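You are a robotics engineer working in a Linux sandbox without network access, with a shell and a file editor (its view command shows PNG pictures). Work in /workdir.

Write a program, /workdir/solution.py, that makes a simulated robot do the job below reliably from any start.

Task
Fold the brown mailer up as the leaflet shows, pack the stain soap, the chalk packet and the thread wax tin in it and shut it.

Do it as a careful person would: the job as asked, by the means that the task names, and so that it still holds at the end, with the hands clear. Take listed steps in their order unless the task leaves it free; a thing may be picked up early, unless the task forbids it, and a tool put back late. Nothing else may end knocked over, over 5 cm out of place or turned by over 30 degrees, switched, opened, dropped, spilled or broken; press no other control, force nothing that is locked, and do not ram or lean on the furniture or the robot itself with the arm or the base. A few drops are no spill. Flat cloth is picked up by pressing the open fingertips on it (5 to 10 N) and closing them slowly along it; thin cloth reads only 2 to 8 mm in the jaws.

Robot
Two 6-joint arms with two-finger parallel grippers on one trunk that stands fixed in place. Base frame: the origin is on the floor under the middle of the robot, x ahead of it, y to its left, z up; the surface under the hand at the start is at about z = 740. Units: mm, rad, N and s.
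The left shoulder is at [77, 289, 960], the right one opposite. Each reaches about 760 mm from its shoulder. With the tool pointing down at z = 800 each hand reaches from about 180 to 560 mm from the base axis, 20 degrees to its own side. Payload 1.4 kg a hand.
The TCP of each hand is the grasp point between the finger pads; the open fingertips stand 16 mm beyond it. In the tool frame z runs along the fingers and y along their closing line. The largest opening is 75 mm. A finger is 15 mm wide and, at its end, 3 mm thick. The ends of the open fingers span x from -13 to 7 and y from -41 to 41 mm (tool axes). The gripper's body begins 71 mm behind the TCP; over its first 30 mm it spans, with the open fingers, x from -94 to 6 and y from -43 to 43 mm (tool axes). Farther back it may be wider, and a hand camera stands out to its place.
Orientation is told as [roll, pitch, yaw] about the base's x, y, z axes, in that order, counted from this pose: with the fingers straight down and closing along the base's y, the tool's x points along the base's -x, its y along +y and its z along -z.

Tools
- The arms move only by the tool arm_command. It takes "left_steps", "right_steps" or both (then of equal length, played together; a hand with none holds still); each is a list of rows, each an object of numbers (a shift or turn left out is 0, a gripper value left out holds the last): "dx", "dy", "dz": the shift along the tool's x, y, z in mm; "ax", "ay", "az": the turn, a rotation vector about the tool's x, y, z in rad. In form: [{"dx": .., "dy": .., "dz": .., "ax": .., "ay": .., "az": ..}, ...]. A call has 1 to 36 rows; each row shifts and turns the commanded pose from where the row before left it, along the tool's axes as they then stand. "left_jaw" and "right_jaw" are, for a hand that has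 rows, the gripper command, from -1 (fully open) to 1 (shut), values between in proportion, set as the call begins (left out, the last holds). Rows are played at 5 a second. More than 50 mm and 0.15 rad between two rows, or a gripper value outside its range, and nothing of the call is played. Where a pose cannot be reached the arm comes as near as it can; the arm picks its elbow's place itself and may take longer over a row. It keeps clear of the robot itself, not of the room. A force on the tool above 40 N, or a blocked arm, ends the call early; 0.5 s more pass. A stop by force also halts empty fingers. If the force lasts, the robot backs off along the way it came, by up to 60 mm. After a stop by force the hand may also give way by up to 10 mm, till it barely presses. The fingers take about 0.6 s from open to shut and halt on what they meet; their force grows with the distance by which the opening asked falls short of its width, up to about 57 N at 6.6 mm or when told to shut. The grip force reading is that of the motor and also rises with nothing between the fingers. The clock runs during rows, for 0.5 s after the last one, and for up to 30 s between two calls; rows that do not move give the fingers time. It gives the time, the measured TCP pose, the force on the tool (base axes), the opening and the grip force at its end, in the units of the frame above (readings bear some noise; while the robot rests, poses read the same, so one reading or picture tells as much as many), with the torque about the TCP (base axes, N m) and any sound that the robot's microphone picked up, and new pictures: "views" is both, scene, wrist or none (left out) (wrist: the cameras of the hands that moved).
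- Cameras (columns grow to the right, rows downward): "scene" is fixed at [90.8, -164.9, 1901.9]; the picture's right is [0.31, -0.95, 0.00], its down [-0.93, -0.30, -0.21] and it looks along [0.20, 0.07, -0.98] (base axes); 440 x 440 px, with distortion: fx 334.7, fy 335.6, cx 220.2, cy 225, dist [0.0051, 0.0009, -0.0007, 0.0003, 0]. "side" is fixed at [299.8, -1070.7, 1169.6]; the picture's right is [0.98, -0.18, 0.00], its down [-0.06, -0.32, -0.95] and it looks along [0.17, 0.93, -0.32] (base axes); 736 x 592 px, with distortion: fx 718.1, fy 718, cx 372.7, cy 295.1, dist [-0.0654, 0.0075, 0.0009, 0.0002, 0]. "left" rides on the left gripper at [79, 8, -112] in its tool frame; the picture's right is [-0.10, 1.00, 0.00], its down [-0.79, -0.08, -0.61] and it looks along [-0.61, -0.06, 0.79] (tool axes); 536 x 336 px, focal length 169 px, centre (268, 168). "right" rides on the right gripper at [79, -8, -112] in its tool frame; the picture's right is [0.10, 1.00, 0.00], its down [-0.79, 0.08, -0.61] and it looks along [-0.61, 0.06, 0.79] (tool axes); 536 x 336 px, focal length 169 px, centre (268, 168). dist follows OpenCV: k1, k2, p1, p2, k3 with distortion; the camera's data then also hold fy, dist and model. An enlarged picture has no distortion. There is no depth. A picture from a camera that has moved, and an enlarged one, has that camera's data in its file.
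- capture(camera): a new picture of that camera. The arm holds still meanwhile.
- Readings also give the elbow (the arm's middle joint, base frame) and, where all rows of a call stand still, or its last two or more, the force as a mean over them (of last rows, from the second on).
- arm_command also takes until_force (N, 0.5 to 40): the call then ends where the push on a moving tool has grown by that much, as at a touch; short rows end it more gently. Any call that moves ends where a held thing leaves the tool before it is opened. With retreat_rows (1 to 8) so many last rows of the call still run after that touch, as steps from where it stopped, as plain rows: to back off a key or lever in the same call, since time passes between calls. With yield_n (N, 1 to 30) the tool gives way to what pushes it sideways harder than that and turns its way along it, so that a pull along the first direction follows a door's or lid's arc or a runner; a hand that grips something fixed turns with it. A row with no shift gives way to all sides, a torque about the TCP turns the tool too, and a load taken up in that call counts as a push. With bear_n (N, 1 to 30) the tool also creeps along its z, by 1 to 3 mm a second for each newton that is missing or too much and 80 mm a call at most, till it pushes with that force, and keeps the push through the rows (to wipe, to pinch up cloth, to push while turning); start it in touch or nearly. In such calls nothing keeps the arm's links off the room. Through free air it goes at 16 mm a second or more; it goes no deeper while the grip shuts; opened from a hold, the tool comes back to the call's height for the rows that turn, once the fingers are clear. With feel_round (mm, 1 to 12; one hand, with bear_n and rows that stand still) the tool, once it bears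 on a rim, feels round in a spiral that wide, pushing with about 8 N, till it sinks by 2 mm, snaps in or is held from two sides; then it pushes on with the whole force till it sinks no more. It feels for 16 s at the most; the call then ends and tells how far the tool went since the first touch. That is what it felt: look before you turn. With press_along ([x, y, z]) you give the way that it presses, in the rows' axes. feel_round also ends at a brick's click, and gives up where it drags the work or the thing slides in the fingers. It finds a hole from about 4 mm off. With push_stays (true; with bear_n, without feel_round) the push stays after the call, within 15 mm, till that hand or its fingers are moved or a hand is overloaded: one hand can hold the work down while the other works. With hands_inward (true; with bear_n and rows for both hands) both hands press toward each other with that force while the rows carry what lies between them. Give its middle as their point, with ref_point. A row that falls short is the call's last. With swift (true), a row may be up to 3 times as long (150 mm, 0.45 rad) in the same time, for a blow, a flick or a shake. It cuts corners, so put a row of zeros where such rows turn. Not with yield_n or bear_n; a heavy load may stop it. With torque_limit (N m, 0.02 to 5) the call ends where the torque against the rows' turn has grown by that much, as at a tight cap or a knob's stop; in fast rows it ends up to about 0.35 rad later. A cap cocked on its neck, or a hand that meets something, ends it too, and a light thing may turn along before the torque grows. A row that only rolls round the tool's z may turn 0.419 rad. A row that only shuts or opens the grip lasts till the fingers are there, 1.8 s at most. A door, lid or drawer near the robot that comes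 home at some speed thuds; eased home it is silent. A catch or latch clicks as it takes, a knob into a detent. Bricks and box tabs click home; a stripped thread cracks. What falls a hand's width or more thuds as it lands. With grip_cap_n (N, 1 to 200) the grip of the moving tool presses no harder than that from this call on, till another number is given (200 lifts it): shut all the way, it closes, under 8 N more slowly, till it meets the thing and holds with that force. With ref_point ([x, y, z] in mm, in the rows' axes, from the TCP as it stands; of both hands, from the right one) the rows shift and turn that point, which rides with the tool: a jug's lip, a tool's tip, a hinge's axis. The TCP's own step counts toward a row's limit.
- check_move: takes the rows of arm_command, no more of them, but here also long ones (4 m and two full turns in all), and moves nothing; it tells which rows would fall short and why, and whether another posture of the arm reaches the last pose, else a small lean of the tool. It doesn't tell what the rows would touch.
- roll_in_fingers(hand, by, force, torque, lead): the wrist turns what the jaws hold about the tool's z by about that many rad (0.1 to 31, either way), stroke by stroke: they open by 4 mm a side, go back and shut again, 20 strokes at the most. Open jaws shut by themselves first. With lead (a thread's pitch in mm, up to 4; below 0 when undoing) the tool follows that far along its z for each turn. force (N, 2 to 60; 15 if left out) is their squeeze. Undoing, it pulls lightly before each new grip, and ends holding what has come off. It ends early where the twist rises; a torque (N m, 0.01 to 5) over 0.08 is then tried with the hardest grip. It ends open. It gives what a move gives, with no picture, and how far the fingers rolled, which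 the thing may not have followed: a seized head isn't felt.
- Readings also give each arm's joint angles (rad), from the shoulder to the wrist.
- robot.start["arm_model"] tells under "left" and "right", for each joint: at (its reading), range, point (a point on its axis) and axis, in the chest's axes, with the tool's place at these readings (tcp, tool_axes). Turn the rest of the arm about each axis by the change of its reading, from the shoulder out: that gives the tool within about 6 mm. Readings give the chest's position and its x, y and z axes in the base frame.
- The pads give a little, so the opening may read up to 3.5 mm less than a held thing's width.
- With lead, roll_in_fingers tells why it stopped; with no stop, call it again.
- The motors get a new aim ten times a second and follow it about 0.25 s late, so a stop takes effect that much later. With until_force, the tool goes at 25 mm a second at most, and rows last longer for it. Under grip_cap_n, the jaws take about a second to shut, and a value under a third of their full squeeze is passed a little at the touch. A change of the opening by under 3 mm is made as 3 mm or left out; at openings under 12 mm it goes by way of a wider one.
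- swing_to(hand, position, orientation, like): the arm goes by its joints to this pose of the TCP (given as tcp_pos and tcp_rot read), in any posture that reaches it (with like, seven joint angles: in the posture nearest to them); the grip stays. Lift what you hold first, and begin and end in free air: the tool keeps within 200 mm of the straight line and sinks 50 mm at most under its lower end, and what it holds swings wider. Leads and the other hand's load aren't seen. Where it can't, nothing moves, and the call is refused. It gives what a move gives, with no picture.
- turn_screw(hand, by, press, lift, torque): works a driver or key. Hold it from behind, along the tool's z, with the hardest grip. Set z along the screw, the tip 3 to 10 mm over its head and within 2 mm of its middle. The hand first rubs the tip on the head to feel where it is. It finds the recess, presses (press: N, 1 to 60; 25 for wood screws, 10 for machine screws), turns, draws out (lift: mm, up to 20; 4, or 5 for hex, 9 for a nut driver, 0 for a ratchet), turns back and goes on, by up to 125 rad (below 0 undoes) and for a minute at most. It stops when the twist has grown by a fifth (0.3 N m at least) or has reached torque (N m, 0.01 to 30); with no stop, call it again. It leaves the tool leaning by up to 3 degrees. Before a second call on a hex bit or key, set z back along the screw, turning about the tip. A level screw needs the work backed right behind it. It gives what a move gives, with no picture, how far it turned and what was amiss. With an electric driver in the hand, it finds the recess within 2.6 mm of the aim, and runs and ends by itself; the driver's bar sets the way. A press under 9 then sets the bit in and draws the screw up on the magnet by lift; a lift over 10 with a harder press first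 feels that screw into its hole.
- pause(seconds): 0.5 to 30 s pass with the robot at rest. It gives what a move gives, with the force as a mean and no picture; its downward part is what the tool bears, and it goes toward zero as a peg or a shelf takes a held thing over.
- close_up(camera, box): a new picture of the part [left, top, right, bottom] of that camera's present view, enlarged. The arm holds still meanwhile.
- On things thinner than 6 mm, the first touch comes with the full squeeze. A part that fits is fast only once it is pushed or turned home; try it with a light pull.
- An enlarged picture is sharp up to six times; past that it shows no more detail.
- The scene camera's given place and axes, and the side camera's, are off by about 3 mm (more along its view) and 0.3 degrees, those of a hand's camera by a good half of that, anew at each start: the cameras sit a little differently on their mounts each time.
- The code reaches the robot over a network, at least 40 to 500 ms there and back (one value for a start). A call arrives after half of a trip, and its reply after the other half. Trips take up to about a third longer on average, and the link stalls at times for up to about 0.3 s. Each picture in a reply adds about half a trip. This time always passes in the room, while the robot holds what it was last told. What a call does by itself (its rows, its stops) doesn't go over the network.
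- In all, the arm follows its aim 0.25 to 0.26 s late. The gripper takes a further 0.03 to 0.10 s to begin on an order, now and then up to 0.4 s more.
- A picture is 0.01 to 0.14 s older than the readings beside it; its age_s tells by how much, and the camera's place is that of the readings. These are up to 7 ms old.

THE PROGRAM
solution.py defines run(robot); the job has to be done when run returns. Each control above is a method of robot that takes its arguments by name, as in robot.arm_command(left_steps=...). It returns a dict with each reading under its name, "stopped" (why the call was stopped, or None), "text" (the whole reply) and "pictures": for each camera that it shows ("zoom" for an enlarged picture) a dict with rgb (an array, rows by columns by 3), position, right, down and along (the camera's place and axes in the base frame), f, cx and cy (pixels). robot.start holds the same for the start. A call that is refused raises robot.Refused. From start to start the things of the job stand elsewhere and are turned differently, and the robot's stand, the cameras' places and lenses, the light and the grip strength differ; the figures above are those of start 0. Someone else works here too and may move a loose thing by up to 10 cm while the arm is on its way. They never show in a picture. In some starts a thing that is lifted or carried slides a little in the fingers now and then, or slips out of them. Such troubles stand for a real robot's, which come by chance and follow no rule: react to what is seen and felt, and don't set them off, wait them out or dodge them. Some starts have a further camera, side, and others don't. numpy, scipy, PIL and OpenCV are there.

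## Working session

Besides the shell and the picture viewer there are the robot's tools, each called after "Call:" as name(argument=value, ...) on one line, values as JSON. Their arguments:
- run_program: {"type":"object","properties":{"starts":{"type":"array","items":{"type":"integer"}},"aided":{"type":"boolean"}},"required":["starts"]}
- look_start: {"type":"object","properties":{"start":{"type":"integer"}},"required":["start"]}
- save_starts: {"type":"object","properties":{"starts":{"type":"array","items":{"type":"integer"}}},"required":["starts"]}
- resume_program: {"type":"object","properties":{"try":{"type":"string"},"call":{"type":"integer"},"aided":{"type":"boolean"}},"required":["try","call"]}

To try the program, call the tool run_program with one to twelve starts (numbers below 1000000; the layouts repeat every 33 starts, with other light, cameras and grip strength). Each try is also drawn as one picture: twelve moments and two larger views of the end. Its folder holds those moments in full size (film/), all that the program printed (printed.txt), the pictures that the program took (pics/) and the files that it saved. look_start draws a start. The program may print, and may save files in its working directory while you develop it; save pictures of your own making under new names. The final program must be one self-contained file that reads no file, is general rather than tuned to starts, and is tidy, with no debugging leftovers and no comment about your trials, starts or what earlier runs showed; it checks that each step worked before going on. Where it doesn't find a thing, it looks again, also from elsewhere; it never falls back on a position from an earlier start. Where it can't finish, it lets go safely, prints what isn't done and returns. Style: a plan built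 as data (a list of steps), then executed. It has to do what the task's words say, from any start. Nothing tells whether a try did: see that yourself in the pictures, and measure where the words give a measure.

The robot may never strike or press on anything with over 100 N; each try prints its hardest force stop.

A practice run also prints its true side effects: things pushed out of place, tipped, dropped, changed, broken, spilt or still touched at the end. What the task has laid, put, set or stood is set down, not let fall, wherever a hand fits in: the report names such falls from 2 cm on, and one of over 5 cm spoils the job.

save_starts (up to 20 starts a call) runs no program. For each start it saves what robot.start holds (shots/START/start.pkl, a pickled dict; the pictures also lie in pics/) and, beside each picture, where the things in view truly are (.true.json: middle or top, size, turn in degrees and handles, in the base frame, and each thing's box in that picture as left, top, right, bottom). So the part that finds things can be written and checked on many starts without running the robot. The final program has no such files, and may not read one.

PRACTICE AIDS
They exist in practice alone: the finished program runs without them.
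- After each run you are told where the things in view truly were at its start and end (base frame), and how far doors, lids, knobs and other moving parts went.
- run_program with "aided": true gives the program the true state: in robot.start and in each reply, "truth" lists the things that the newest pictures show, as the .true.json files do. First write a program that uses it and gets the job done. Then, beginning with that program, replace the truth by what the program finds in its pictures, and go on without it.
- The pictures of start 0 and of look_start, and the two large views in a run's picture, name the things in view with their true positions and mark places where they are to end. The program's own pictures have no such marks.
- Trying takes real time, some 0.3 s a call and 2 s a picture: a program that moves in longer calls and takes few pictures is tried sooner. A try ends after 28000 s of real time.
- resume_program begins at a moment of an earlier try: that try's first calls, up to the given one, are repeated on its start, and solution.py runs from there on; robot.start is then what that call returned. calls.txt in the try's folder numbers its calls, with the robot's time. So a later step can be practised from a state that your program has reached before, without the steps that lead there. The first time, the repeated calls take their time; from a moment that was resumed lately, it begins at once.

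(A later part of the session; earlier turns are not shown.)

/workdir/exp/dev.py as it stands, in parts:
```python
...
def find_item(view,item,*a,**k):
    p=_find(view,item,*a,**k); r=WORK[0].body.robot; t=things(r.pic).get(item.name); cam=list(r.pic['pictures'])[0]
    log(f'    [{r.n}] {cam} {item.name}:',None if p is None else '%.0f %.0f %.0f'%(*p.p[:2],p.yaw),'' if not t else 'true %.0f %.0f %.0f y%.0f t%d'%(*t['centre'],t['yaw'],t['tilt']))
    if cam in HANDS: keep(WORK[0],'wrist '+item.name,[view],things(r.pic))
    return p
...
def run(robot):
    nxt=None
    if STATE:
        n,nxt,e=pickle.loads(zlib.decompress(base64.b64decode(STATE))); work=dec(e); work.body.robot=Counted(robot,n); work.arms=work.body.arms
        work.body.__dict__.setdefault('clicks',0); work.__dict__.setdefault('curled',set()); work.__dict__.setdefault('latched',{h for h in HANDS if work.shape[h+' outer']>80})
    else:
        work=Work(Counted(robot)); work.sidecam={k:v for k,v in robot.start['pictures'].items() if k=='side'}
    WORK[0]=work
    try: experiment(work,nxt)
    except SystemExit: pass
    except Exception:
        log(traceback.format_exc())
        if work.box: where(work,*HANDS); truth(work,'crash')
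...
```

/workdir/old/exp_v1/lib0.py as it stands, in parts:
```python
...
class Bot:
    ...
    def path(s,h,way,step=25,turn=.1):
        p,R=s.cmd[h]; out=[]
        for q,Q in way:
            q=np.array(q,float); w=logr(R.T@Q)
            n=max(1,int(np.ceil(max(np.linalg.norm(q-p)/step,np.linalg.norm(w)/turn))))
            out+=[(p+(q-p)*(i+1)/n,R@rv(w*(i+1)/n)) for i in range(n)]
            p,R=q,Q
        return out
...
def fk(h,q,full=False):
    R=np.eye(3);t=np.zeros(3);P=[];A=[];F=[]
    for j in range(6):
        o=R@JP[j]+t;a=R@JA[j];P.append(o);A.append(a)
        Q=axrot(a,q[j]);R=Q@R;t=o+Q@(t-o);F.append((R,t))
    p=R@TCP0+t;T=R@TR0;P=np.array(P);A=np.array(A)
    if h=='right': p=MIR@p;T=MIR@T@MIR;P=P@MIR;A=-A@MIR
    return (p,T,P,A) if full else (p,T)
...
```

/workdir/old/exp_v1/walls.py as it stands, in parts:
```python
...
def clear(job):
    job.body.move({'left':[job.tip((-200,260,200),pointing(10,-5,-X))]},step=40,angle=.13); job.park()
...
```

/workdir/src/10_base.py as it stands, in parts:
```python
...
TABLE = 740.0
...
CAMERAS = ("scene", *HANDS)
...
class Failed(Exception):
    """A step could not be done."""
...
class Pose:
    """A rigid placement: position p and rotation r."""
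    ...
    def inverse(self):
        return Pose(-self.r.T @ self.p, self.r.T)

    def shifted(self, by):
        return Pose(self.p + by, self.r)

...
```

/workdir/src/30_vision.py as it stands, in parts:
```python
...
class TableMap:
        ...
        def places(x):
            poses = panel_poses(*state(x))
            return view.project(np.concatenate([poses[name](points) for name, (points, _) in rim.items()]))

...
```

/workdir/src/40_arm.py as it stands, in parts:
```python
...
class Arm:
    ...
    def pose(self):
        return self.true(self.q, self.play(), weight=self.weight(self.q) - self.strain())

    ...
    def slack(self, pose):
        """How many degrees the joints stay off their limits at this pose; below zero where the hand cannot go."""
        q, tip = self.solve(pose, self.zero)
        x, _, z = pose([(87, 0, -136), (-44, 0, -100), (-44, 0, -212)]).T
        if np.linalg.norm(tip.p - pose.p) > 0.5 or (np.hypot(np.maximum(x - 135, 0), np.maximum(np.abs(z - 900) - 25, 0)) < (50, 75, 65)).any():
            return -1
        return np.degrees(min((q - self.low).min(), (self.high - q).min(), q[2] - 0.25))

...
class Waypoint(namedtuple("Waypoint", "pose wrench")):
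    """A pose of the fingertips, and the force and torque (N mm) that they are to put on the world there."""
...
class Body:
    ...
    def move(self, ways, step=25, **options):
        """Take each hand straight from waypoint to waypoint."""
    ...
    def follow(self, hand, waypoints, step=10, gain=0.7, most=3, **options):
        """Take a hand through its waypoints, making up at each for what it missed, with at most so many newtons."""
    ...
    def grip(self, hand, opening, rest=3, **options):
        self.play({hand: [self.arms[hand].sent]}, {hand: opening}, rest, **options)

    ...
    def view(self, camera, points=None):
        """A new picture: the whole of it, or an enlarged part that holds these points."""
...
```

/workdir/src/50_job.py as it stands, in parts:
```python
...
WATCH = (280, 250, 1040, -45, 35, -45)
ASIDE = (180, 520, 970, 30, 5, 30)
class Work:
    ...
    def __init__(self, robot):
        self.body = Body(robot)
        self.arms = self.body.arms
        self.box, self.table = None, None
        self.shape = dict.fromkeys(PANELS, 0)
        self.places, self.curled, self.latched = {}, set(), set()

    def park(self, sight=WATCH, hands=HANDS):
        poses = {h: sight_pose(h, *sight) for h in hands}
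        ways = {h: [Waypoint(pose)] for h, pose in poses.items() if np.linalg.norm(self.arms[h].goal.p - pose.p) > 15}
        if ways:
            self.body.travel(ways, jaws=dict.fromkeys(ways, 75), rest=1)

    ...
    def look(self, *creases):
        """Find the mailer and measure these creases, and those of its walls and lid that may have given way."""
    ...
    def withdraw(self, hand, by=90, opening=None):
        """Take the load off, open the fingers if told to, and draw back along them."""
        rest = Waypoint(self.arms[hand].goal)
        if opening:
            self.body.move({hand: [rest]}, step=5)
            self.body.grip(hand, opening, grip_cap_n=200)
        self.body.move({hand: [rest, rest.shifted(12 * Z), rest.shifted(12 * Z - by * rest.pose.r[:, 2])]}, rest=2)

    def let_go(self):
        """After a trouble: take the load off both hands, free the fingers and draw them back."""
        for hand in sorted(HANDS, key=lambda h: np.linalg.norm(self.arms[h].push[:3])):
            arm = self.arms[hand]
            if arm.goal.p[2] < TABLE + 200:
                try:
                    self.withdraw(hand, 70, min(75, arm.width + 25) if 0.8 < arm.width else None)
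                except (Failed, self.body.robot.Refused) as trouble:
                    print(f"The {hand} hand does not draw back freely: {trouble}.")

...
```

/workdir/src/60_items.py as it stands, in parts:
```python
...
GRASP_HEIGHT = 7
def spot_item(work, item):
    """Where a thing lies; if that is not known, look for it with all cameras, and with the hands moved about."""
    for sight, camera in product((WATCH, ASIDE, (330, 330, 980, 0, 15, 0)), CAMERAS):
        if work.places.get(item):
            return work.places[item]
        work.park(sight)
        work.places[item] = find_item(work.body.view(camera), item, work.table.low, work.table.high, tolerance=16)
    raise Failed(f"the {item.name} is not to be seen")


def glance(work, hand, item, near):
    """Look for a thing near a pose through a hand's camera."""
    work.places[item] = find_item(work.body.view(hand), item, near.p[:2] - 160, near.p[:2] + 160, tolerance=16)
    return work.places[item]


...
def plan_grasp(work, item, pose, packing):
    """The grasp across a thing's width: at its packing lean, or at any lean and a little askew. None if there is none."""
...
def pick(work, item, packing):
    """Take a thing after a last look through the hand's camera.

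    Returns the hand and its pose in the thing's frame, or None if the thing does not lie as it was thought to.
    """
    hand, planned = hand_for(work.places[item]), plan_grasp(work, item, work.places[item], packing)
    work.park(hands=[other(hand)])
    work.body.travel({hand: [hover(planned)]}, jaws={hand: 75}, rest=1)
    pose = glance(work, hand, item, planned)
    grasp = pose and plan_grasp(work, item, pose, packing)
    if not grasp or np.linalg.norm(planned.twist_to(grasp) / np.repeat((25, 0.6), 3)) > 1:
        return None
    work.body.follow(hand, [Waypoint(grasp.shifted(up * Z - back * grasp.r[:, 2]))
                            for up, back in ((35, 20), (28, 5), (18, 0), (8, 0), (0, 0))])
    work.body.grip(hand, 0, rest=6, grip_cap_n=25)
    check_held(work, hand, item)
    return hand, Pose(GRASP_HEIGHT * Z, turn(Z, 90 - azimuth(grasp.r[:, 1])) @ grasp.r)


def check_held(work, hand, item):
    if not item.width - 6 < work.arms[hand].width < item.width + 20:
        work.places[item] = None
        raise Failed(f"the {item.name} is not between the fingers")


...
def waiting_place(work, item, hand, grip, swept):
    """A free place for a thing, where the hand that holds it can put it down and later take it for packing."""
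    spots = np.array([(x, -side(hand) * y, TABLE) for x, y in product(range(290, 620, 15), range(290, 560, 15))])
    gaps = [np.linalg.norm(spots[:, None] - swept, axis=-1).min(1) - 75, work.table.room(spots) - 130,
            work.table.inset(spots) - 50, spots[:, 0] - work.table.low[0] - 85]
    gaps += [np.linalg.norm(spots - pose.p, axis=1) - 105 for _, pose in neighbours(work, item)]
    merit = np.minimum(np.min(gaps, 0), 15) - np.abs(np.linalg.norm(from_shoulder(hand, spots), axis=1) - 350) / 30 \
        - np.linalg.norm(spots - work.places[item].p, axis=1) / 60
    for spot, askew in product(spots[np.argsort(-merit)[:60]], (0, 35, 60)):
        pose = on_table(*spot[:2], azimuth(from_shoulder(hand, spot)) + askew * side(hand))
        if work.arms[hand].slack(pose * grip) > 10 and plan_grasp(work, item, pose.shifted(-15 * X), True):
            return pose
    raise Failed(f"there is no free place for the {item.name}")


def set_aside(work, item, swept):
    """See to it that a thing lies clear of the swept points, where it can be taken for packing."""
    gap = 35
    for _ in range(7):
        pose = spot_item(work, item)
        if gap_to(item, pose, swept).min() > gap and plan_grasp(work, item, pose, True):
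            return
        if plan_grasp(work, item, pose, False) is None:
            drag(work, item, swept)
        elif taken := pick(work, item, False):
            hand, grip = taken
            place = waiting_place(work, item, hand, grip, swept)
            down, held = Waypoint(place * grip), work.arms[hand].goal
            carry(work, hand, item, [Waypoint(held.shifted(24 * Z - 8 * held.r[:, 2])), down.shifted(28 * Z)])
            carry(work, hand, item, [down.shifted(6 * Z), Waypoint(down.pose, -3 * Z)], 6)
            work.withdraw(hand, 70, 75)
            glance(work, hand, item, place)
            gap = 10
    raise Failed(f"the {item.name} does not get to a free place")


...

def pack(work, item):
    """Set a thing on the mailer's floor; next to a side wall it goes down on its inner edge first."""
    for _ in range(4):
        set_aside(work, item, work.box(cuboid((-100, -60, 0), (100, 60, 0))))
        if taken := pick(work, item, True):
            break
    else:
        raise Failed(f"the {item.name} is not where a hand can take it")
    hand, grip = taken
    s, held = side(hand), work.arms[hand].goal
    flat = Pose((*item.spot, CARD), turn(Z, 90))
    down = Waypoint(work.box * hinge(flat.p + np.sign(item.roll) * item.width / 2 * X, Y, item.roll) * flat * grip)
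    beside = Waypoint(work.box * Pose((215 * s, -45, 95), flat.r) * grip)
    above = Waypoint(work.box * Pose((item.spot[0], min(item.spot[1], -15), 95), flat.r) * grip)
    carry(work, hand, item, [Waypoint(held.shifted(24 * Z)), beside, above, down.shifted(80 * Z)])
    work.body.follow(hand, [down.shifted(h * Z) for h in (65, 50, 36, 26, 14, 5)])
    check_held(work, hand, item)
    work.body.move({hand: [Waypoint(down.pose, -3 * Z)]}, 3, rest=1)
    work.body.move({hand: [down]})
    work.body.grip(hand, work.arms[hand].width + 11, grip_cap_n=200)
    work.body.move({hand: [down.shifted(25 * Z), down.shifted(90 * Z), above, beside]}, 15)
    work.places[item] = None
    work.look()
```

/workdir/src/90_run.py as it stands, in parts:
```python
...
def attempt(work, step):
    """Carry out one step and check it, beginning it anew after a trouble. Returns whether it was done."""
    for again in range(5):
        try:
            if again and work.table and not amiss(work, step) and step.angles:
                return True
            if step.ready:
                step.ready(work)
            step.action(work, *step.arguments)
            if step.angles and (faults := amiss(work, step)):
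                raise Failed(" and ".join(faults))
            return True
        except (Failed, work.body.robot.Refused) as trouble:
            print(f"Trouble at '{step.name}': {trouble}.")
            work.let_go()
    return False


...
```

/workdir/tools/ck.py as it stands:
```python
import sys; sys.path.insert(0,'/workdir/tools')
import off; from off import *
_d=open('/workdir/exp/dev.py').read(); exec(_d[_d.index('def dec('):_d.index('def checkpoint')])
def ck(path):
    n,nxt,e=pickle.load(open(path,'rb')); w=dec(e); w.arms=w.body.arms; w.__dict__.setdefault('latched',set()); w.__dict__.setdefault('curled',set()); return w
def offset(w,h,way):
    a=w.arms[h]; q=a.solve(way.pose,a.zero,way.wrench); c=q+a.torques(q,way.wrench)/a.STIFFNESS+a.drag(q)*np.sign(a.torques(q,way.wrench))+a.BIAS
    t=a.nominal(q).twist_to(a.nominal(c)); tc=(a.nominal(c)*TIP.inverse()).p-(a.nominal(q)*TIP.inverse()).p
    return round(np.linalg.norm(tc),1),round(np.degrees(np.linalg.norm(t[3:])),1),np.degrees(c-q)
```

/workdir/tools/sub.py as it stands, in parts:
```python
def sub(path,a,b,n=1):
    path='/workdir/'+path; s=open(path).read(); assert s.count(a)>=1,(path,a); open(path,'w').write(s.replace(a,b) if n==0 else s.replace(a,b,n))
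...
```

```bash
cd /workdir; python3 - <<'E'
import sys; sys.path.insert(0,'tools')
from sub import *
F='src/60_items.py'
sub(F,'''    for sight, camera in product((WATCH, ASIDE, (330, 330, 980, 0, 15, 0)), CAMERAS):
        if work.places.get(item):
            return work.places[item]
        work.park(sight)
        work.places[item] = find_item(work.body.view(camera), item, work.table.low, work.table.high, tolerance=16)
    raise Failed(f"the {item.name} is not to be seen")
''','''    for sight, camera in product((WATCH, ASIDE, (330, 330, 980, 0, 15, 0), (300, 130, 1000, -30, 15, -30)), CAMERAS):
        if not work.places.get(item):
            work.park(sight)
            work.places[item] = find_item(work.body.view(camera), item, work.table.low, work.table.high, tolerance=16)
    if not work.places[item]:
        raise Failed(f"the {item.name} is not to be seen")
    return work.places[item]
''')
sub(F,'''    check_held(work, hand, item)
    return hand, Pose(''','''    work.laden.add(hand)
    check_held(work, hand, item)
    return hand, Pose(''')
sub(F,'''        work.places[item] = None
        raise Failed(f"the {item.name} is not between the fingers")
''','''        work.laden.discard(hand)
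        raise Failed(f"the {item.name} is not between the fingers")
''')
sub(F,'''    work.body.follow(hand, [Waypoint(grasp.shifted(up * Z - back * grasp.r[:, 2]))
''','''    work.places[item] = None
    work.body.follow(hand, [Waypoint(grasp.shifted(up * Z - back * grasp.r[:, 2]))
''')
sub(F,'''        - np.linalg.norm(spots - work.places[item].p, axis=1) / 60
''','''        - np.linalg.norm(spots - work.arms[hand].goal.p, axis=1) / 60
''')
sub(F,'''        if work.arms[hand].slack(pose * grip) > 10 and plan_grasp(work, item, pose.shifted(-15 * X), True):''','''        if work.arms[hand].slack((pose * grip).shifted((-15, 0, 28))) > 10 and plan_grasp(work, item, pose.shifted(-15 * X), True):''')
sub(F,'''            work.withdraw(hand, 70, 75)
            glance''','''            work.withdraw(hand, 70, 75)
            work.laden.clear()
            glance''')
sub(F,'''def pack(work, item):
    """Set a thing on the mailer's floor; next to a side wall it goes down on its inner edge first."""
    for _ in range(4):
''','''def packed(work, item):
    return (np.abs(work.box.inverse()(spot_item(work, item).p)[:2]) < (85, 50)).all()


def pack(work, item):
    """Set a thing on the mailer's floor; next to a side wall it goes down on its inner edge first."""
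    if packed(work, item):
        return
    for _ in range(4):
''')
sub(F,'''    work.body.move({hand: [down.shifted(25 * Z), down.shifted(90 * Z), above, beside]}, 15)
    work.places[item] = None
    work.look()
''','''    work.laden.clear()
    work.body.move({hand: [down.shifted(25 * Z), down.shifted(90 * Z)]}, 15)
    work.body.grip(hand, 75)
    glance(work, hand, item, down.pose)
    work.body.move({hand: [above, beside]}, 15)
    work.look()
    if not packed(work, item):
        raise Failed(f"the {item.name} is not in the mailer")
''')
J='src/50_job.py'
sub(J,'self.places, self.curled, self.latched = {}, set(), set()','''self.places, self.laden = {}, set()
        self.curled, self.latched = set(), set()''')
sub(J,'''        """After a trouble: take the load off both hands, free the fingers and draw them back."""''','''        """After a trouble: set down what is carried, take the load off both hands, free the fingers and draw them back."""''')
sub(J,'''                try:
                    self.withdraw(hand, 70, min(75, arm.width + 25) if 0.8 < arm.width else None)
''','''                try:
                    if hand in self.laden:
                        self.laden.discard(hand)
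                        self.body.move({hand: [Waypoint(Pose((*arm.goal.p[:2], TABLE + GRASP_HEIGHT), arm.goal.r), -3 * Z)]}, 6, rest=2)
                        arm.goal = arm.pose()
                    self.withdraw(hand, 70, min(75, arm.width + 25) if 0.8 < arm.width else None)
''')
sub('src/90_run.py','range(5)','range(6)')
sub('exp/dev.py',"work.__dict__.setdefault('curled',set());","work.__dict__.setdefault('curled',set()); work.__dict__.setdefault('laden',set());")
sub('tools/ck.py',"w.__dict__.setdefault('curled',set());","w.__dict__.setdefault('curled',set()); w.__dict__.setdefault('laden',set());")
E
cat src/25_items.py; python3 build.py all
```

```text
# ---------------------------------------------------------------- the things to pack
# A thing's frame lies under its middle with x along its length. Colours are ranges of the log ratios of red and
# of blue to green. It is set down at `spot` in the mailer's frame, by a hand that leans and rolls clear of the walls.

Item = namedtuple("Item", "name length width height red blue spot lean roll")

SOAP = Item("stain soap", 72, 46, 18, (-0.34, 0.0), (-1.0, -0.33), (-55, 4), 30, 18)
CHALK = Item("chalk packet", 56, 50, 17, (-1.5, -0.2), (0.22, 1.5), (3, -16), 21, 0)
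TIN = Item("thread wax tin", 52, 52, 17, (0.55, 2.5), (-0.5, 0.3), (57, 24), 38, -20)
ITEMS = (SOAP, CHALK, TIN)


def gap_to(item, pose, points):
    """How far points lie outside a thing's footprint."""
    d = np.abs(pose.inverse()(points)[..., :2])
    if item.length == item.width:
        return np.linalg.norm(d, axis=-1) - item.width / 2
    d = d - vec(item.length, item.width) / 2
    return np.linalg.norm(np.maximum(d, 0), axis=-1) + np.minimum(d.max(-1), 0)
```

Call:
run_program(starts=[1,4,6,8,10,12], aided=true)

```text
start 1: the program ran to its end; ended at 1487 s after 677 calls; force stops 1, the hardest at 40 N; side effects: none; picture: runs/100_start1/film.png
truly, at the start (base frame, mm): brown mailer middle [360.0, -90.0, 741.0], turned 161.0 degrees; stain soap middle [240.0, 327.0, 749.0], turned -109.0 degrees; brown mailer inside top [359.0, -94.0, 743.0], turned 161.0 degrees; chalk packet middle [497.0, 311.0, 748.0], turned 46.0 degrees; thread wax tin middle [214.0, -458.0, 748.0], turned 87.0 degrees; brown mailer back wall middle [329.0, -181.0, 741.0], turned to -0.0 degrees (shut 90.0, open 0.0); brown mailer lid middle [299.0, -270.0, 741.0], turned to -0.0 degrees (shut 90.0, open 0.0); brown mailer left back ear middle [450.0, -221.0, 741.0], turned to 0.0 degrees (shut 90.0, open 0.0); brown mailer left lid wing middle [410.0, -309.0, 741.0], turned to 0.0 degrees (shut 90.0, open 0.0); brown mailer right back ear middle [209.0, -138.0, 741.0], turned to 0.0 degrees (shut 90.0, open 0.0); brown mailer left outer wall middle [491.0, -134.0, 741.0], turned to 0.0 degrees (shut 90.0, open 0.0); brown mailer right front ear middle [270.0, 41.0, 741.0], turned to -0.0 degrees (shut 90.0, open 0.0); brown mailer right lid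 wing middle [187.0, -233.0, 741.0], turned to 0.0 degrees (shut 90.0, open 0.0); brown mailer right outer wall middle [230.0, -45.0, 741.0], turned to 0.0 degrees (shut 90.0, open 0.0); brown mailer left wall top middle [527.0, -147.0, 741.0], turned to 0.0 degrees (shut 90.0, open 0.0); brown mailer front wall middle [391.0, 1.0, 741.0], turned to 0.0 degrees (shut 90.0, open 0.0)
truly, at the end (base frame, mm): brown mailer middle [400.0, 3.0, 741.0], turned -84.0 degrees; stain soap middle [377.0, 436.0, 749.0], turned -157.0 degrees; brown mailer inside top [404.0, 3.0, 743.0], turned -84.0 degrees; chalk packet middle [494.0, 425.0, 748.0], turned 17.0 degrees; thread wax tin middle [297.0, -541.0, 748.0], turned 117.0 degrees; brown mailer left lid wing middle [490.0, 132.0, 864.0], turned to 0.2 degrees (shut 90.0, open 0.0); brown mailer left front ear middle [339.0, 102.0, 783.0], turned to 79.8 degrees (shut 90.0, open 0.0); brown mailer left inner wall middle [376.0, 215.0, 742.0], turned to -0.1 degrees (shut 90.0, open 0.0); brown mailer right front ear middle [362.0, -106.0, 783.0], turned to 80.3 degrees (shut 90.0, open 0.0); brown mailer left wall top middle [380.0, 178.0, 742.0], turned to 0.7 degrees (shut 90.0, open 0.0); brown mailer left back ear middle [434.0, 111.0, 782.0], turned to 83.4 degrees (shut 90.0, open 0.0); brown mailer left outer wall middle [384.0, 140.0, 742.0], turned to 0.1 degrees (shut 90.0, open 0.0); brown mailer right lid wing middle [516.0, -103.0, 864.0], turned to 0.3 degrees (shut 90.0, open 0.0); brown mailer right inner wall middle [423.0, -209.0, 742.0], turned to 0.1 degrees (shut 90.0, open 0.0); brown mailer tuck flap middle [533.0, 18.0, 949.0], turned to 0.3 degrees (shut 90.0, open 0.0); brown mailer right wall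 top middle [419.0, -172.0, 742.0], turned to 0.7 degrees (shut 90.0, open 0.0)
truly, parts that move: brown mailer back wall turns from 90 (shut) to 0 (open) degrees: -0 at the start, -0.1 to 146.2 on the way, 71.3 at the end; brown mailer lid turns from 90 (shut) to 0 (open) degrees: -0 at the start, -1.3 to 20.8 on the way, -1.1 at the end; brown mailer left back ear turns from 90 (shut) to 0 (open) degrees: 0 at the start, -10.3 to 161.7 on the way, 83.4 at the end; brown mailer left lid wing turns from 90 (shut) to 0 (open) degrees: 0 at the start, 0 to 0.4 on the way, 0.2 at the end; brown mailer right back ear turns from 90 (shut) to 0 (open) degrees: 0 at the start, -23.8 to 148.6 on the way, 75.7 at the end; brown mailer left outer wall turns from 90 (shut) to 0 (open) degrees: 0 at the start, -0.1 to 2.5 on the way, 0.1 at the end; brown mailer right front ear turns from 90 (shut) to 0 (open) degrees: -0 at the start, -3.9 to 157.6 on the way, 80.3 at the end; brown mailer right lid wing turns from 90 (shut) to 0 (open) degrees: 0 at the start, 0 to 0.6 on the way, 0.3 at the end
Trouble at 'clear the table round the blank': the right hand has come to the end of its reach.
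Trouble at 'clear the table round the blank': the right hand has come to the end of its reach.
Trouble at 'clear the table round the blank': the right hand has come to the end of its reach.
Trouble at 'clear the table round the blank': the right hand has come to the end of its reach.
Trouble at 'clear the table round the blank': the right hand has come to the end of its reach.
Trouble at 'slide the blank within reach': an arm was stopped in row 6 (right hand): the force on the tool passed its limit at 40 N (the readings are from after the stop).
Trouble at 'slide the blank within reach': the left hand has come to the end of its reach.
Trouble at 'fold the front wall up': the front stands at 62 degrees.
Trouble at 'fold the front wall up': the front stands at 62 degrees.
Trouble at 'fold the front wall up': the front stands at 62 degrees.
Trouble at 'fold the front wall up': the front stands at 63 degrees.
Trouble at 'fold the front wall up': the front stands at 62 degrees.
Trouble at 'fold the left ears in': the left front ear stands at 59 degrees.
Trouble at 'bend the lid out of the way': the back stands at 73 degrees.
Trouble at 'bend the lid out of the way': the back stands at 74 degrees.
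Trouble at 'bend the lid out of the way': the back stands at 74 degrees.
Trouble at 'bend the lid out of the way': the back stands at 76 degrees.
Trouble at 'bend the lid out of the way': the back stands at 73 degrees.
Trouble at 'bend the lid out of the way': the back stands at 70 degrees.

start 4: the program ran to its end; ended at 1267 s after 624 calls; force stops 0; side effects: none; picture: runs/100_start4/film.png
truly, at the start (base frame, mm): brown mailer middle [373.0, -85.0, 741.0], turned 43.0 degrees; stain soap middle [427.0, 324.0, 749.0], turned 34.0 degrees; brown mailer inside top [370.0, -82.0, 743.0], turned 43.0 degrees; chalk packet middle [478.0, 156.0, 748.0], turned -163.0 degrees; thread wax tin middle [558.0, -440.0, 748.0], turned 34.0 degrees; brown mailer left front ear middle [345.0, -241.0, 741.0], turned to -0.0 degrees (shut 90.0, open 0.0); brown mailer left outer wall middle [272.0, -180.0, 741.0], turned to 0.0 degrees (shut 90.0, open 0.0); brown mailer front wall middle [438.0, -155.0, 741.0], turned to 0.0 degrees (shut 90.0, open 0.0); brown mailer right lid wing middle [328.0, 135.0, 741.0], turned to 0.0 degrees (shut 90.0, open 0.0); brown mailer left wall top middle [244.0, -206.0, 741.0], turned to 0.0 degrees (shut 90.0, open 0.0); brown mailer right back ear middle [401.0, 71.0, 741.0], turned to 0.0 degrees (shut 90.0, open 0.0); brown mailer lid middle [242.0, 54.0, 741.0], turned to -0.0 degrees (shut 90.0, open 0.0); brown mailer left inner wall middle [217.0, -231.0, 741.0], turned to 0.0 degrees (shut 90.0, open 0.0); brown mailer back wall middle [307.0, -15.0, 741.0], turned to -0.0 degrees (shut 90.0, open 0.0); brown mailer left back ear middle [215.0, -104.0, 741.0], turned to 0.0 degrees (shut 90.0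, open 0.0); brown mailer tuck flap middle [180.0, 120.0, 741.0], turned to -0.0 degrees (shut 90.0, open 0.0)
truly, at the end (base frame, mm): brown mailer middle [384.0, 1.0, 741.0], turned -86.0 degrees; stain soap middle [383.0, 57.0, 752.0], turned 1.0 degrees; brown mailer inside top [388.0, 2.0, 743.0], turned -86.0 degrees; chalk packet middle [364.0, -1.0, 751.0], turned -177.0 degrees; thread wax tin middle [415.0, -52.0, 751.0], turned 54.0 degrees; brown mailer left wall top middle [377.0, 101.0, 811.0], turned to 89.2 degrees (shut 90.0, open 0.0); brown mailer right wall top middle [391.0, -99.0, 811.0], turned to 88.6 degrees (shut 90.0, open 0.0); brown mailer left front ear middle [343.0, 99.0, 775.0], turned to 89.5 degrees (shut 90.0, open 0.0); brown mailer right front ear middle [356.0, -101.0, 775.0], turned to 89.5 degrees (shut 90.0, open 0.0); brown mailer left outer wall middle [377.0, 105.0, 776.0], turned to 89.6 degrees (shut 90.0, open 0.0); brown mailer left lid wing middle [379.0, 93.0, 782.0], turned to 91.1 degrees (shut 90.0, open 0.0); brown mailer left inner wall middle [378.0, 97.0, 777.0], turned to 90.2 degrees (shut 90.0, open 0.0); brown mailer right outer wall middle [391.0, -102.0, 776.0], turned to 89.6 degrees (shut 90.0, open 0.0); brown mailer right lid wing middle [391.0, -90.0, 782.0], turned to 90.5 degrees (shut 90.0, open 0.0); brown mailer right inner wall middle [390.0, -95.0, 777.0], turned to 90.8 degrees (shut 90.0, open 0.0); brown mailer left back ear middle [410.0, 103.0, 774.0], turned to 89.6 degrees (shut 90.0, open 0.0)
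truly, parts that move: brown mailer left front ear turns from 90 (shut) to 0 (open) degrees: -0 at the start, -7.4 to 152 on the way, 89.5 at the end; brown mailer left outer wall turns from 90 (shut) to 0 (open) degrees: 0 at the start, -0.1 to 90.3 on the way, 89.6 at the end; brown mailer front wall turns from 90 (shut) to 0 (open) degrees: 0 at the start, -0.3 to 138.6 on the way, 89.3 at the end; brown mailer right lid wing turns from 90 (shut) to 0 (open) degrees: 0 at the start, 0 to 168.6 on the way, 90.5 at the end; brown mailer left wall top turns from 90 (shut) to 0 (open) degrees: 0 at the start, -0.1 to 98.9 on the way, 89.2 at the end; brown mailer right back ear turns from 90 (shut) to 0 (open) degrees: 0 at the start, -20.7 to 151.1 on the way, 89.6 at the end; brown mailer lid turns from 90 (shut) to 0 (open) degrees: -0 at the start, -11.8 to 91.1 on the way, 91.1 at the end; brown mailer left inner wall turns from 90 (shut) to 0 (open) degrees: 0 at the start, -0.2 to 110.2 on the way, 90.2 at the end

start 6: the program ran to its end; ended at 991 s after 426 calls; force stops 0; side effects: none; picture: runs/100_start6/film.png
truly, at the start (base frame, mm): brown mailer middle [452.0, -28.0, 741.0], turned -61.0 degrees; stain soap middle [403.0, 330.0, 749.0], turned 48.0 degrees; brown mailer inside top [455.0, -26.0, 743.0], turned -61.0 degrees; chalk packet middle [502.0, 390.0, 748.0], turned 120.0 degrees; thread wax tin middle [458.0, -347.0, 748.0], turned -39.0 degrees; brown mailer left inner wall middle [348.0, 158.0, 741.0], turned to 0.0 degrees (shut 90.0, open 0.0); brown mailer front wall middle [368.0, -75.0, 741.0], turned to 0.0 degrees (shut 90.0, open 0.0); brown mailer left wall top middle [366.0, 125.0, 741.0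], turned to 0.0 degrees (shut 90.0, open 0.0); brown mailer left outer wall middle [384.0, 92.0, 741.0], turned to 0.0 degrees (shut 90.0, open 0.0); brown mailer left back ear middle [472.0, 129.0, 741.0], turned to 0.0 degrees (shut 90.0, open 0.0); brown mailer left front ear middle [307.0, 37.0, 741.0], turned to -0.0 degrees (shut 90.0, open 0.0); brown mailer right front ear middle [432.0, -186.0, 741.0], turned to -0.0 degrees (shut 90.0, open 0.0); brown mailer left lid wing middle [561.0, 168.0, 741.0], turned to 0.0 degrees (shut 90.0, open 0.0); brown mailer right outer wall middle [519.0, -149.0, 741.0], turned to 0.0 degrees (shut 90.0, open 0.0); brown mailer right wall top middle [538.0, -182.0, 741.0], turned to 0.0 degrees (shut 90.0, open 0.0); brown mailer back wall middle [536.0, 19.0, 741.0], turned to -0.0 degrees (shut 90.0, open 0.0)
truly, at the end (base frame, mm): brown mailer middle [408.0, 1.0, 741.0], turned -85.0 degrees; stain soap middle [408.0, 472.0, 749.0], turned 26.0 degrees; brown mailer inside top [411.0, 1.0, 743.0], turned -85.0 degrees; chalk packet middle [502.0, 390.0, 748.0], turned 120.0 degrees; thread wax tin middle [458.0, -347.0, 748.0], turned -39.0 degrees; brown mailer left lid wing middle [500.0, 128.0, 864.0], turned to 0.2 degrees (shut 90.0, open 0.0); brown mailer right front ear middle [370.0, -116.0, 781.0], turned to 63.4 degrees (shut 90.0, open 0.0); brown mailer left front ear middle [352.0, 100.0, 782.0], turned to 81.9 degrees (shut 90.0, open 0.0); brown mailer left inner wall middle [387.0, 213.0, 742.0], turned to -0.0 degrees (shut 90.0, open 0.0); brown mailer left wall top middle [391.0, 176.0, 742.0], turned to 0.8 degrees (shut 90.0, open 0.0); brown mailer right lid wing middle [522.0, -107.0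, 864.0], turned to 0.3 degrees (shut 90.0, open 0.0); brown mailer right inner wall middle [428.0, -211.0, 742.0], turned to 0.1 degrees (shut 90.0, open 0.0); brown mailer left back ear middle [444.0, 107.0, 782.0], turned to 84.1 degrees (shut 90.0, open 0.0); brown mailer left outer wall middle [395.0, 138.0, 742.0], turned to 0.0 degrees (shut 90.0, open 0.0); brown mailer right wall top middle [424.0, -174.0, 742.0], turned to 0.8 degrees (shut 90.0, open 0.0); brown mailer right outer wall middle [421.0, -137.0, 741.0], turned to -0.0 degrees (shut 90.0, open 0.0)
truly, parts that move: brown mailer left inner wall turns from 90 (shut) to 0 (open) degrees: 0 at the start, 0 to 0 on the way, -0 at the end; brown mailer front wall turns from 90 (shut) to 0 (open) degrees: 0 at the start, -2.6 to 137.8 on the way, 71.6 at the end; brown mailer left wall top turns from 90 (shut) to 0 (open) degrees: 0 at the start, 0 to 1.1 on the way, 0.8 at the end; brown mailer left outer wall turns from 90 (shut) to 0 (open) degrees: 0 at the start, -0.1 to 2.3 on the way, 0 at the end; brown mailer left back ear turns from 90 (shut) to 0 (open) degrees: 0 at the start, -8.1 to 161.5 on the way, 84.1 at the end; brown mailer left front ear turns from 90 (shut) to 0 (open) degrees: -0 at the start, -5.8 to 152.5 on the way, 81.9 at the end; brown mailer right front ear turns from 90 (shut) to 0 (open) degrees: -0 at the start, -5.8 to 148.7 on the way, 63.4 at the end; brown mailer left lid wing turns from 90 (shut) to 0 (open) degrees: 0 at the start, 0 to 0.3 on the way, 0.2 at the end
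Trouble at 'fold the left ears in': the left front ear stands at 63 degrees.
Trouble at 'bend the lid out of the way': the back stands at 72 degrees.
Trouble at 'bend the lid out of the way': the back stands at 74 degrees.
Trouble at 'bend the lid out of the way': the back stands at 72 degrees.
Trouble at 'bend the lid out of the way': the back stands at 75 degrees.
Trouble at 'bend the lid out of the way': the back stands at 71 degrees.
Trouble at 'bend the lid out of the way': the back stands at 72 degrees.

start 8: the program ran to its end; ended at 1481 s after 751 calls; force stops 0; side effects: none; picture: runs/100_start8/film.png
truly, at the start (base frame, mm): brown mailer middle [464.0, 85.0, 741.0], turned -173.0 degrees; stain soap middle [312.0, 346.0, 749.0], turned 93.0 degrees; brown mailer inside top [464.0, 81.0, 743.0], turned -173.0 degrees; chalk packet middle [407.0, 336.0, 748.0], turned 89.0 degrees; thread wax tin middle [413.0, -359.0, 748.0], turned 96.0 degrees; brown mailer right back ear middle [348.0, -24.0, 741.0], turned to 0.0 degrees (shut 90.0, open 0.0); brown mailer right inner wall middle [252.0, 60.0, 741.0], turned to 0.0 degrees (shut 90.0, open 0.0); brown mailer right wall top middle [289.0, 65.0, 741.0], turned to 0.0 degrees (shut 90.0, open 0.0); brown mailer right lid wing middle [369.0, -118.0, 741.0], turned to 0.0 degrees (shut 90.0, open 0.0); brown mailer right outer wall middle [327.0, 69.0, 741.0], turned to 0.0 degrees (shut 90.0, open 0.0); brown mailer right front ear middle [326.0, 164.0, 741.0], turned to -0.0 degrees (shut 90.0, open 0.0); brown mailer front wall middle [453.0, 180.0, 741.0], turned to 0.0 degrees (shut 90.0, open 0.0); brown mailer back wall middle [475.0, -10.0, 741.0], turned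 to -0.0 degrees (shut 90.0, open 0.0); brown mailer lid middle [486.0, -104.0, 741.0], turned to -0.0 degrees (shut 90.0, open 0.0); brown mailer tuck flap middle [497.0, -194.0, 741.0], turned to -0.0 degrees (shut 90.0, open 0.0); brown mailer left front ear middle [579.0, 194.0, 741.0], turned to -0.0 degrees (shut 90.0, open 0.0)
truly, at the end (base frame, mm): brown mailer middle [396.0, -14.0, 741.0], turned -88.0 degrees; stain soap middle [397.0, 45.0, 752.0], turned -2.0 degrees; brown mailer inside top [400.0, -14.0, 743.0], turned -88.0 degrees; chalk packet middle [374.0, -16.0, 751.0], turned 91.0 degrees; thread wax tin middle [426.0, -66.0, 751.0], turned 106.0 degrees; brown mailer right wall top middle [400.0, -114.0, 811.0], turned to 88.4 degrees (shut 90.0, open 0.0); brown mailer left wall top middle [391.0, 86.0, 811.0], turned to 89.8 degrees (shut 90.0, open 0.0); brown mailer right front ear middle [366.0, -116.0, 775.0], turned to 89.5 degrees (shut 90.0, open 0.0); brown mailer left front ear middle [357.0, 84.0, 775.0], turned to 89.5 degrees (shut 90.0, open 0.0); brown mailer right outer wall middle [400.0, -118.0, 776.0], turned to 89.6 degrees (shut 90.0, open 0.0); brown mailer right lid wing middle [400.0, -106.0, 782.0], turned to 90.2 degrees (shut 90.0, open 0.0); brown mailer right inner wall middle [400.0, -110.0, 777.0], turned to 91.0 degrees (shut 90.0, open 0.0); brown mailer left outer wall middle [391.0, 89.0, 776.0], turned to 89.6 degrees (shut 90.0, open 0.0); brown mailer left lid wing middle [393.0, 78.0, 782.0], turned to 90.4 degrees (shut 90.0, open 0.0); brown mailer left inner wall middle [392.0, 82.0, 777.0], turned to 89.6 degrees (shut 90.0, open 0.0); brown mailer right back ear middle [433.0, -113.0, 774.0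], turned to 89.6 degrees (shut 90.0, open 0.0)
truly, parts that move: brown mailer right back ear turns from 90 (shut) to 0 (open) degrees: 0 at the start, -20.6 to 152.9 on the way, 89.6 at the end; brown mailer right inner wall turns from 90 (shut) to 0 (open) degrees: 0 at the start, 0 to 125.4 on the way, 91 at the end; brown mailer right wall top turns from 90 (shut) to 0 (open) degrees: 0 at the start, -0.2 to 91 on the way, 88.4 at the end; brown mailer right lid wing turns from 90 (shut) to 0 (open) degrees: 0 at the start, 0 to 168.8 on the way, 90.2 at the end; brown mailer right outer wall turns from 90 (shut) to 0 (open) degrees: 0 at the start, -0.1 to 90.5 on the way, 89.6 at the end; brown mailer right front ear turns from 90 (shut) to 0 (open) degrees: -0 at the start, -13.7 to 153.6 on the way, 89.5 at the end; brown mailer front wall turns from 90 (shut) to 0 (open) degrees: 0 at the start, -2.2 to 141.6 on the way, 89.3 at the end; brown mailer back wall turns from 90 (shut) to 0 (open) degrees: -0 at the start, -0.1 to 145 on the way, 91 at the end
Trouble at 'fold the right ears in': the right front ear stands at 63 degrees.
Trouble at 'bend the lid out of the way': the back stands at 73 degrees.
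Trouble at 'bend the lid out of the way': the back stands at 70 degrees.
Trouble at 'bend the lid out of the way': the back stands at 74 degrees.
Trouble at 'bend the lid out of the way': the back stands at 76 degrees.

start 10: the program ran to its end; ended at 198 s after 115 calls; force stops 0; side effects: none; picture: runs/100_start10/film.png
truly, at the start (base frame, mm): brown mailer middle [356.0, -152.0, 741.0], turned -81.0 degrees; stain soap middle [274.0, 190.0, 749.0], turned -127.0 degrees; brown mailer inside top [360.0, -152.0, 743.0], turned -81.0 degrees; chalk packet middle [461.0, 257.0, 748.0], turned -2.0 degrees; thread wax tin middle [445.0, -458.0, 748.0], turned -133.0 degrees; brown mailer left inner wall middle [322.0, 58.0, 741.0], turned to 0.0 degrees (shut 90.0, open 0.0); brown mailer left wall top middle [328.0, 21.0, 741.0], turned to 0.0 degrees (shut 90.0, open 0.0); brown mailer left outer wall middle [334.0, -16.0, 741.0], turned to 0.0 degrees (shut 90.0, open 0.0); brown mailer left front ear middle [242.0, -41.0, 741.0], turned to -0.0 degrees (shut 90.0, open 0.0); brown mailer front wall middle [261.0, -167.0, 741.0], turned to 0.0 degrees (shut 90.0, open 0.0); brown mailer left back ear middle [429.0, -11.0, 741.0], turned to 0.0 degrees (shut 90.0, open 0.0); brown mailer right front ear middle [282.0, -293.0, 741.0], turned to -0.0 degrees (shut 90.0, open 0.0); brown mailer right outer wall middle [378.0, -289.0, 741.0], turned to 0.0 degrees (shut 90.0, open 0.0); brown mailer back wall middle [451.0, -137.0, 741.0], turned to -0.0 degrees (shut 90.0, open 0.0); brown mailer right wall top middle [384.0, -326.0, 741.0], turned to 0.0 degrees (shut 90.0, open 0.0); brown mailer right back ear middle [469.0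, -263.0, 741.0], turned to 0.0 degrees (shut 90.0, open 0.0)
truly, at the end (base frame, mm): brown mailer middle [356.0, -152.0, 742.0], turned -81.0 degrees; stain soap middle [405.0, 383.0, 749.0], turned -168.0 degrees; brown mailer inside top [360.0, -152.0, 743.0], turned -81.0 degrees; chalk packet middle [284.0, 325.0, 748.0], turned -55.0 degrees; thread wax tin middle [445.0, -458.0, 748.0], turned -133.0 degrees; brown mailer left back ear middle [429.0, -11.0, 742.0], turned to -0.0 degrees (shut 90.0, open 0.0); brown mailer front wall middle [261.0, -167.0, 742.0], turned to 0.0 degrees (shut 90.0, open 0.0); brown mailer left outer wall middle [334.0, -16.0, 742.0], turned to 0.0 degrees (shut 90.0, open 0.0); brown mailer left wall top middle [328.0, 22.0, 742.0], turned to -0.0 degrees (shut 90.0, open 0.0); brown mailer right front ear middle [282.0, -293.0, 742.0], turned to 0.0 degrees (shut 90.0, open 0.0); brown mailer left inner wall middle [322.0, 58.0, 742.0], turned to -0.0 degrees (shut 90.0, open 0.0); brown mailer right outer wall middle [378.0, -288.0, 742.0], turned to 0.0 degrees (shut 90.0, open 0.0); brown mailer left lid wing middle [526.0, -6.0, 742.0], turned to -0.0 degrees (shut 90.0, open 0.0); brown mailer back wall middle [451.0, -137.0, 742.0], turned to -0.0 degrees (shut 90.0, open 0.0); brown mailer left front ear middle [242.0, -41.0, 742.0], turned to 0.0 degrees (shut 90.0, open 0.0); brown mailer right wall top middle [384.0, -326.0, 742.0], turned to -0.0 degrees (shut 90.0, open 0.0)
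truly, parts that move: brown mailer left inner wall turns from 90 (shut) to 0 (open) degrees: 0 at the start, 0 to 0 on the way, -0 at the end; brown mailer left wall top turns from 90 (shut) to 0 (open) degrees: 0 at the start, 0 to 0 on the way, -0 at the end; brown mailer left outer wall turns from 90 (shut) to 0 (open) degrees: 0 at the start, 0 to 0 on the way, 0 at the end; brown mailer left front ear turns from 90 (shut) to 0 (open) degrees: -0 at the start, -0 to -0 on the way, 0 at the end; brown mailer front wall turns from 90 (shut) to 0 (open) degrees: 0 at the start, 0 to 0 on the way, 0 at the end; brown mailer left back ear turns from 90 (shut) to 0 (open) degrees: 0 at the start, -0.1 to 0 on the way, -0 at the end; brown mailer right front ear turns from 90 (shut) to 0 (open) degrees: -0 at the start, -0 to -0 on the way, 0 at the end; brown mailer right outer wall turns from 90 (shut) to 0 (open) degrees: 0 at the start, 0 to 0 on the way, 0 at the end
Trouble at 'slide the blank within reach': the right hand has come to the end of its reach.
Trouble at 'slide the blank within reach': the right hand has come to the end of its reach.
Trouble at 'slide the blank within reach': the right hand has come to the end of its reach.
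Trouble at 'slide the blank within reach': the right hand has come to the end of its reach.
Trouble at 'slide the blank within reach': the right hand has come to the end of its reach.
Trouble at 'slide the blank within reach': the right hand has come to the end of its reach.

start 12: the program ran to its end; ended at 248 s after 141 calls; force stops 6, the hardest at 40 N; side effects: none; picture: runs/100_start12/film.png
truly, at the start (base frame, mm): brown mailer middle [311.0, -117.0, 741.0], turned -88.0 degrees; stain soap middle [429.0, 141.0, 749.0], turned 67.0 degrees; brown mailer inside top [315.0, -116.0, 743.0], turned -88.0 degrees; chalk packet middle [594.0, 304.0, 748.0], turned -32.0 degrees; thread wax tin middle [523.0, -338.0, 748.0], turned -7.0 degrees; brown mailer left inner wall middle [302.0, 96.0, 741.0], turned to 0.0 degrees (shut 90.0, open 0.0); brown mailer left wall top middle [304.0, 59.0, 741.0], turned to 0.0 degrees (shut 90.0, open 0.0); brown mailer left outer wall middle [306.0, 21.0, 741.0], turned to 0.0 degrees (shut 90.0, open 0.0); brown mailer left back ear middle [401.0, 15.0, 741.0], turned to 0.0 degrees (shut 90.0, open 0.0); brown mailer left front ear middle [211.0, 7.0, 741.0], turned to -0.0 degrees (shut 90.0, open 0.0); brown mailer left lid wing middle [497.0, 9.0, 741.0], turned to 0.0 degrees (shut 90.0, open 0.0); brown mailer front wall middle [216.0, -121.0, 741.0], turned to 0.0 degrees (shut 90.0, open 0.0); brown mailer right outer wall middle [317.0, -255.0, 741.0], turned to 0.0 degrees (shut 90.0, open 0.0); brown mailer right front ear middle [222.0, -248.0, 741.0], turned to -0.0 degrees (shut 90.0, open 0.0); brown mailer back wall middle [407.0, -113.0, 741.0], turned to -0.0 degrees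 (shut 90.0, open 0.0); brown mailer right wall top middle [319.0, -292.0, 741.0], turned to 0.0 degrees (shut 90.0, open 0.0)
truly, at the end (base frame, mm): brown mailer middle [365.0, -50.0, 742.0], turned -60.0 degrees; stain soap middle [392.0, 391.0, 749.0], turned -165.0 degrees; brown mailer inside top [368.0, -48.0, 743.0], turned -60.0 degrees; chalk packet middle [509.0, 407.0, 748.0], turned 13.0 degrees; thread wax tin middle [523.0, -338.0, 748.0], turned -7.0 degrees; brown mailer left lid wing middle [473.0, 147.0, 742.0], turned to 0.0 degrees (shut 90.0, open 0.0); brown mailer left back ear middle [384.0, 108.0, 742.0], turned to 0.3 degrees (shut 90.0, open 0.0); brown mailer front wall middle [281.0, -97.0, 742.0], turned to 0.3 degrees (shut 90.0, open 0.0); brown mailer right front ear middle [345.0, -207.0, 742.0], turned to 0.1 degrees (shut 90.0, open 0.0); brown mailer right outer wall middle [433.0, -170.0, 742.0], turned to 0.0 degrees (shut 90.0, open 0.0); brown mailer lid middle [530.0, 44.0, 742.0], turned to 0.0 degrees (shut 90.0, open 0.0); brown mailer back wall middle [448.0, -2.0, 742.0], turned to -0.0 degrees (shut 90.0, open 0.0); brown mailer right wall top middle [451.0, -203.0, 742.0], turned to -0.0 degrees (shut 90.0, open 0.0); brown mailer left outer wall middle [297.0, 71.0, 742.0], turned to 0.1 degrees (shut 90.0, open 0.0); brown mailer left wall top middle [278.0, 103.0, 742.0], turned to -0.0 degrees (shut 90.0, open 0.0); brown mailer left inner wall middle [260.0, 136.0, 742.0], turned to -0.0 degrees (shut 90.0, open 0.0)
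truly, parts that move: brown mailer left inner wall turns from 90 (shut) to 0 (open) degrees: 0 at the start, 0 to 0 on the way, -0 at the end; brown mailer left wall top turns from 90 (shut) to 0 (open) degrees: 0 at the start, -0.1 to 0 on the way, -0 at the end; brown mailer left outer wall turns from 90 (shut) to 0 (open) degrees: 0 at the start, 0 to 0.2 on the way, 0.1 at the end; brown mailer left back ear turns from 90 (shut) to 0 (open) degrees: 0 at the start, -0.1 to 0.3 on the way, 0.3 at the end; brown mailer left front ear turns from 90 (shut) to 0 (open) degrees: -0 at the start, -0 to 0.3 on the way, 0.3 at the end; brown mailer left lid wing turns from 90 (shut) to 0 (open) degrees: 0 at the start, 0 to 0.1 on the way, 0 at the end; brown mailer front wall turns from 90 (shut) to 0 (open) degrees: 0 at the start, 0 to 0.4 on the way, 0.3 at the end; brown mailer right outer wall turns from 90 (shut) to 0 (open) degrees: 0 at the start, 0 to 0.1 on the way, 0 at the end
Trouble at 'clear the table round the blank': the stain soap is not between the fingers.
Trouble at 'slide the blank within reach': an arm was stopped in row 5 (right hand): the force on the tool passed its limit at 40 N (the readings are from after the stop).
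Trouble at 'slide the blank within reach': an arm was stopped in row 6 (right hand): the force on the tool passed its limit at 40 N (the readings are from after the stop).
Trouble at 'slide the blank within reach': an arm was stopped in row 6 (right hand): the force on the tool passed its limit at 40 N (the readings are from after the stop).
Trouble at 'slide the blank within reach': an arm was stopped in row 7 (right hand): the force on the tool passed its limit at 40 N (the readings are from after the stop).
Trouble at 'slide the blank within reach': an arm was stopped in row 6 (right hand): the force on the tool passed its limit at 40 N (the readings are from after the stop).
Trouble at 'slide the blank within reach': an arm was stopped in row 6 (right hand): the force on the tool passed its limit at 40 N (the readings are from after the stop).
```

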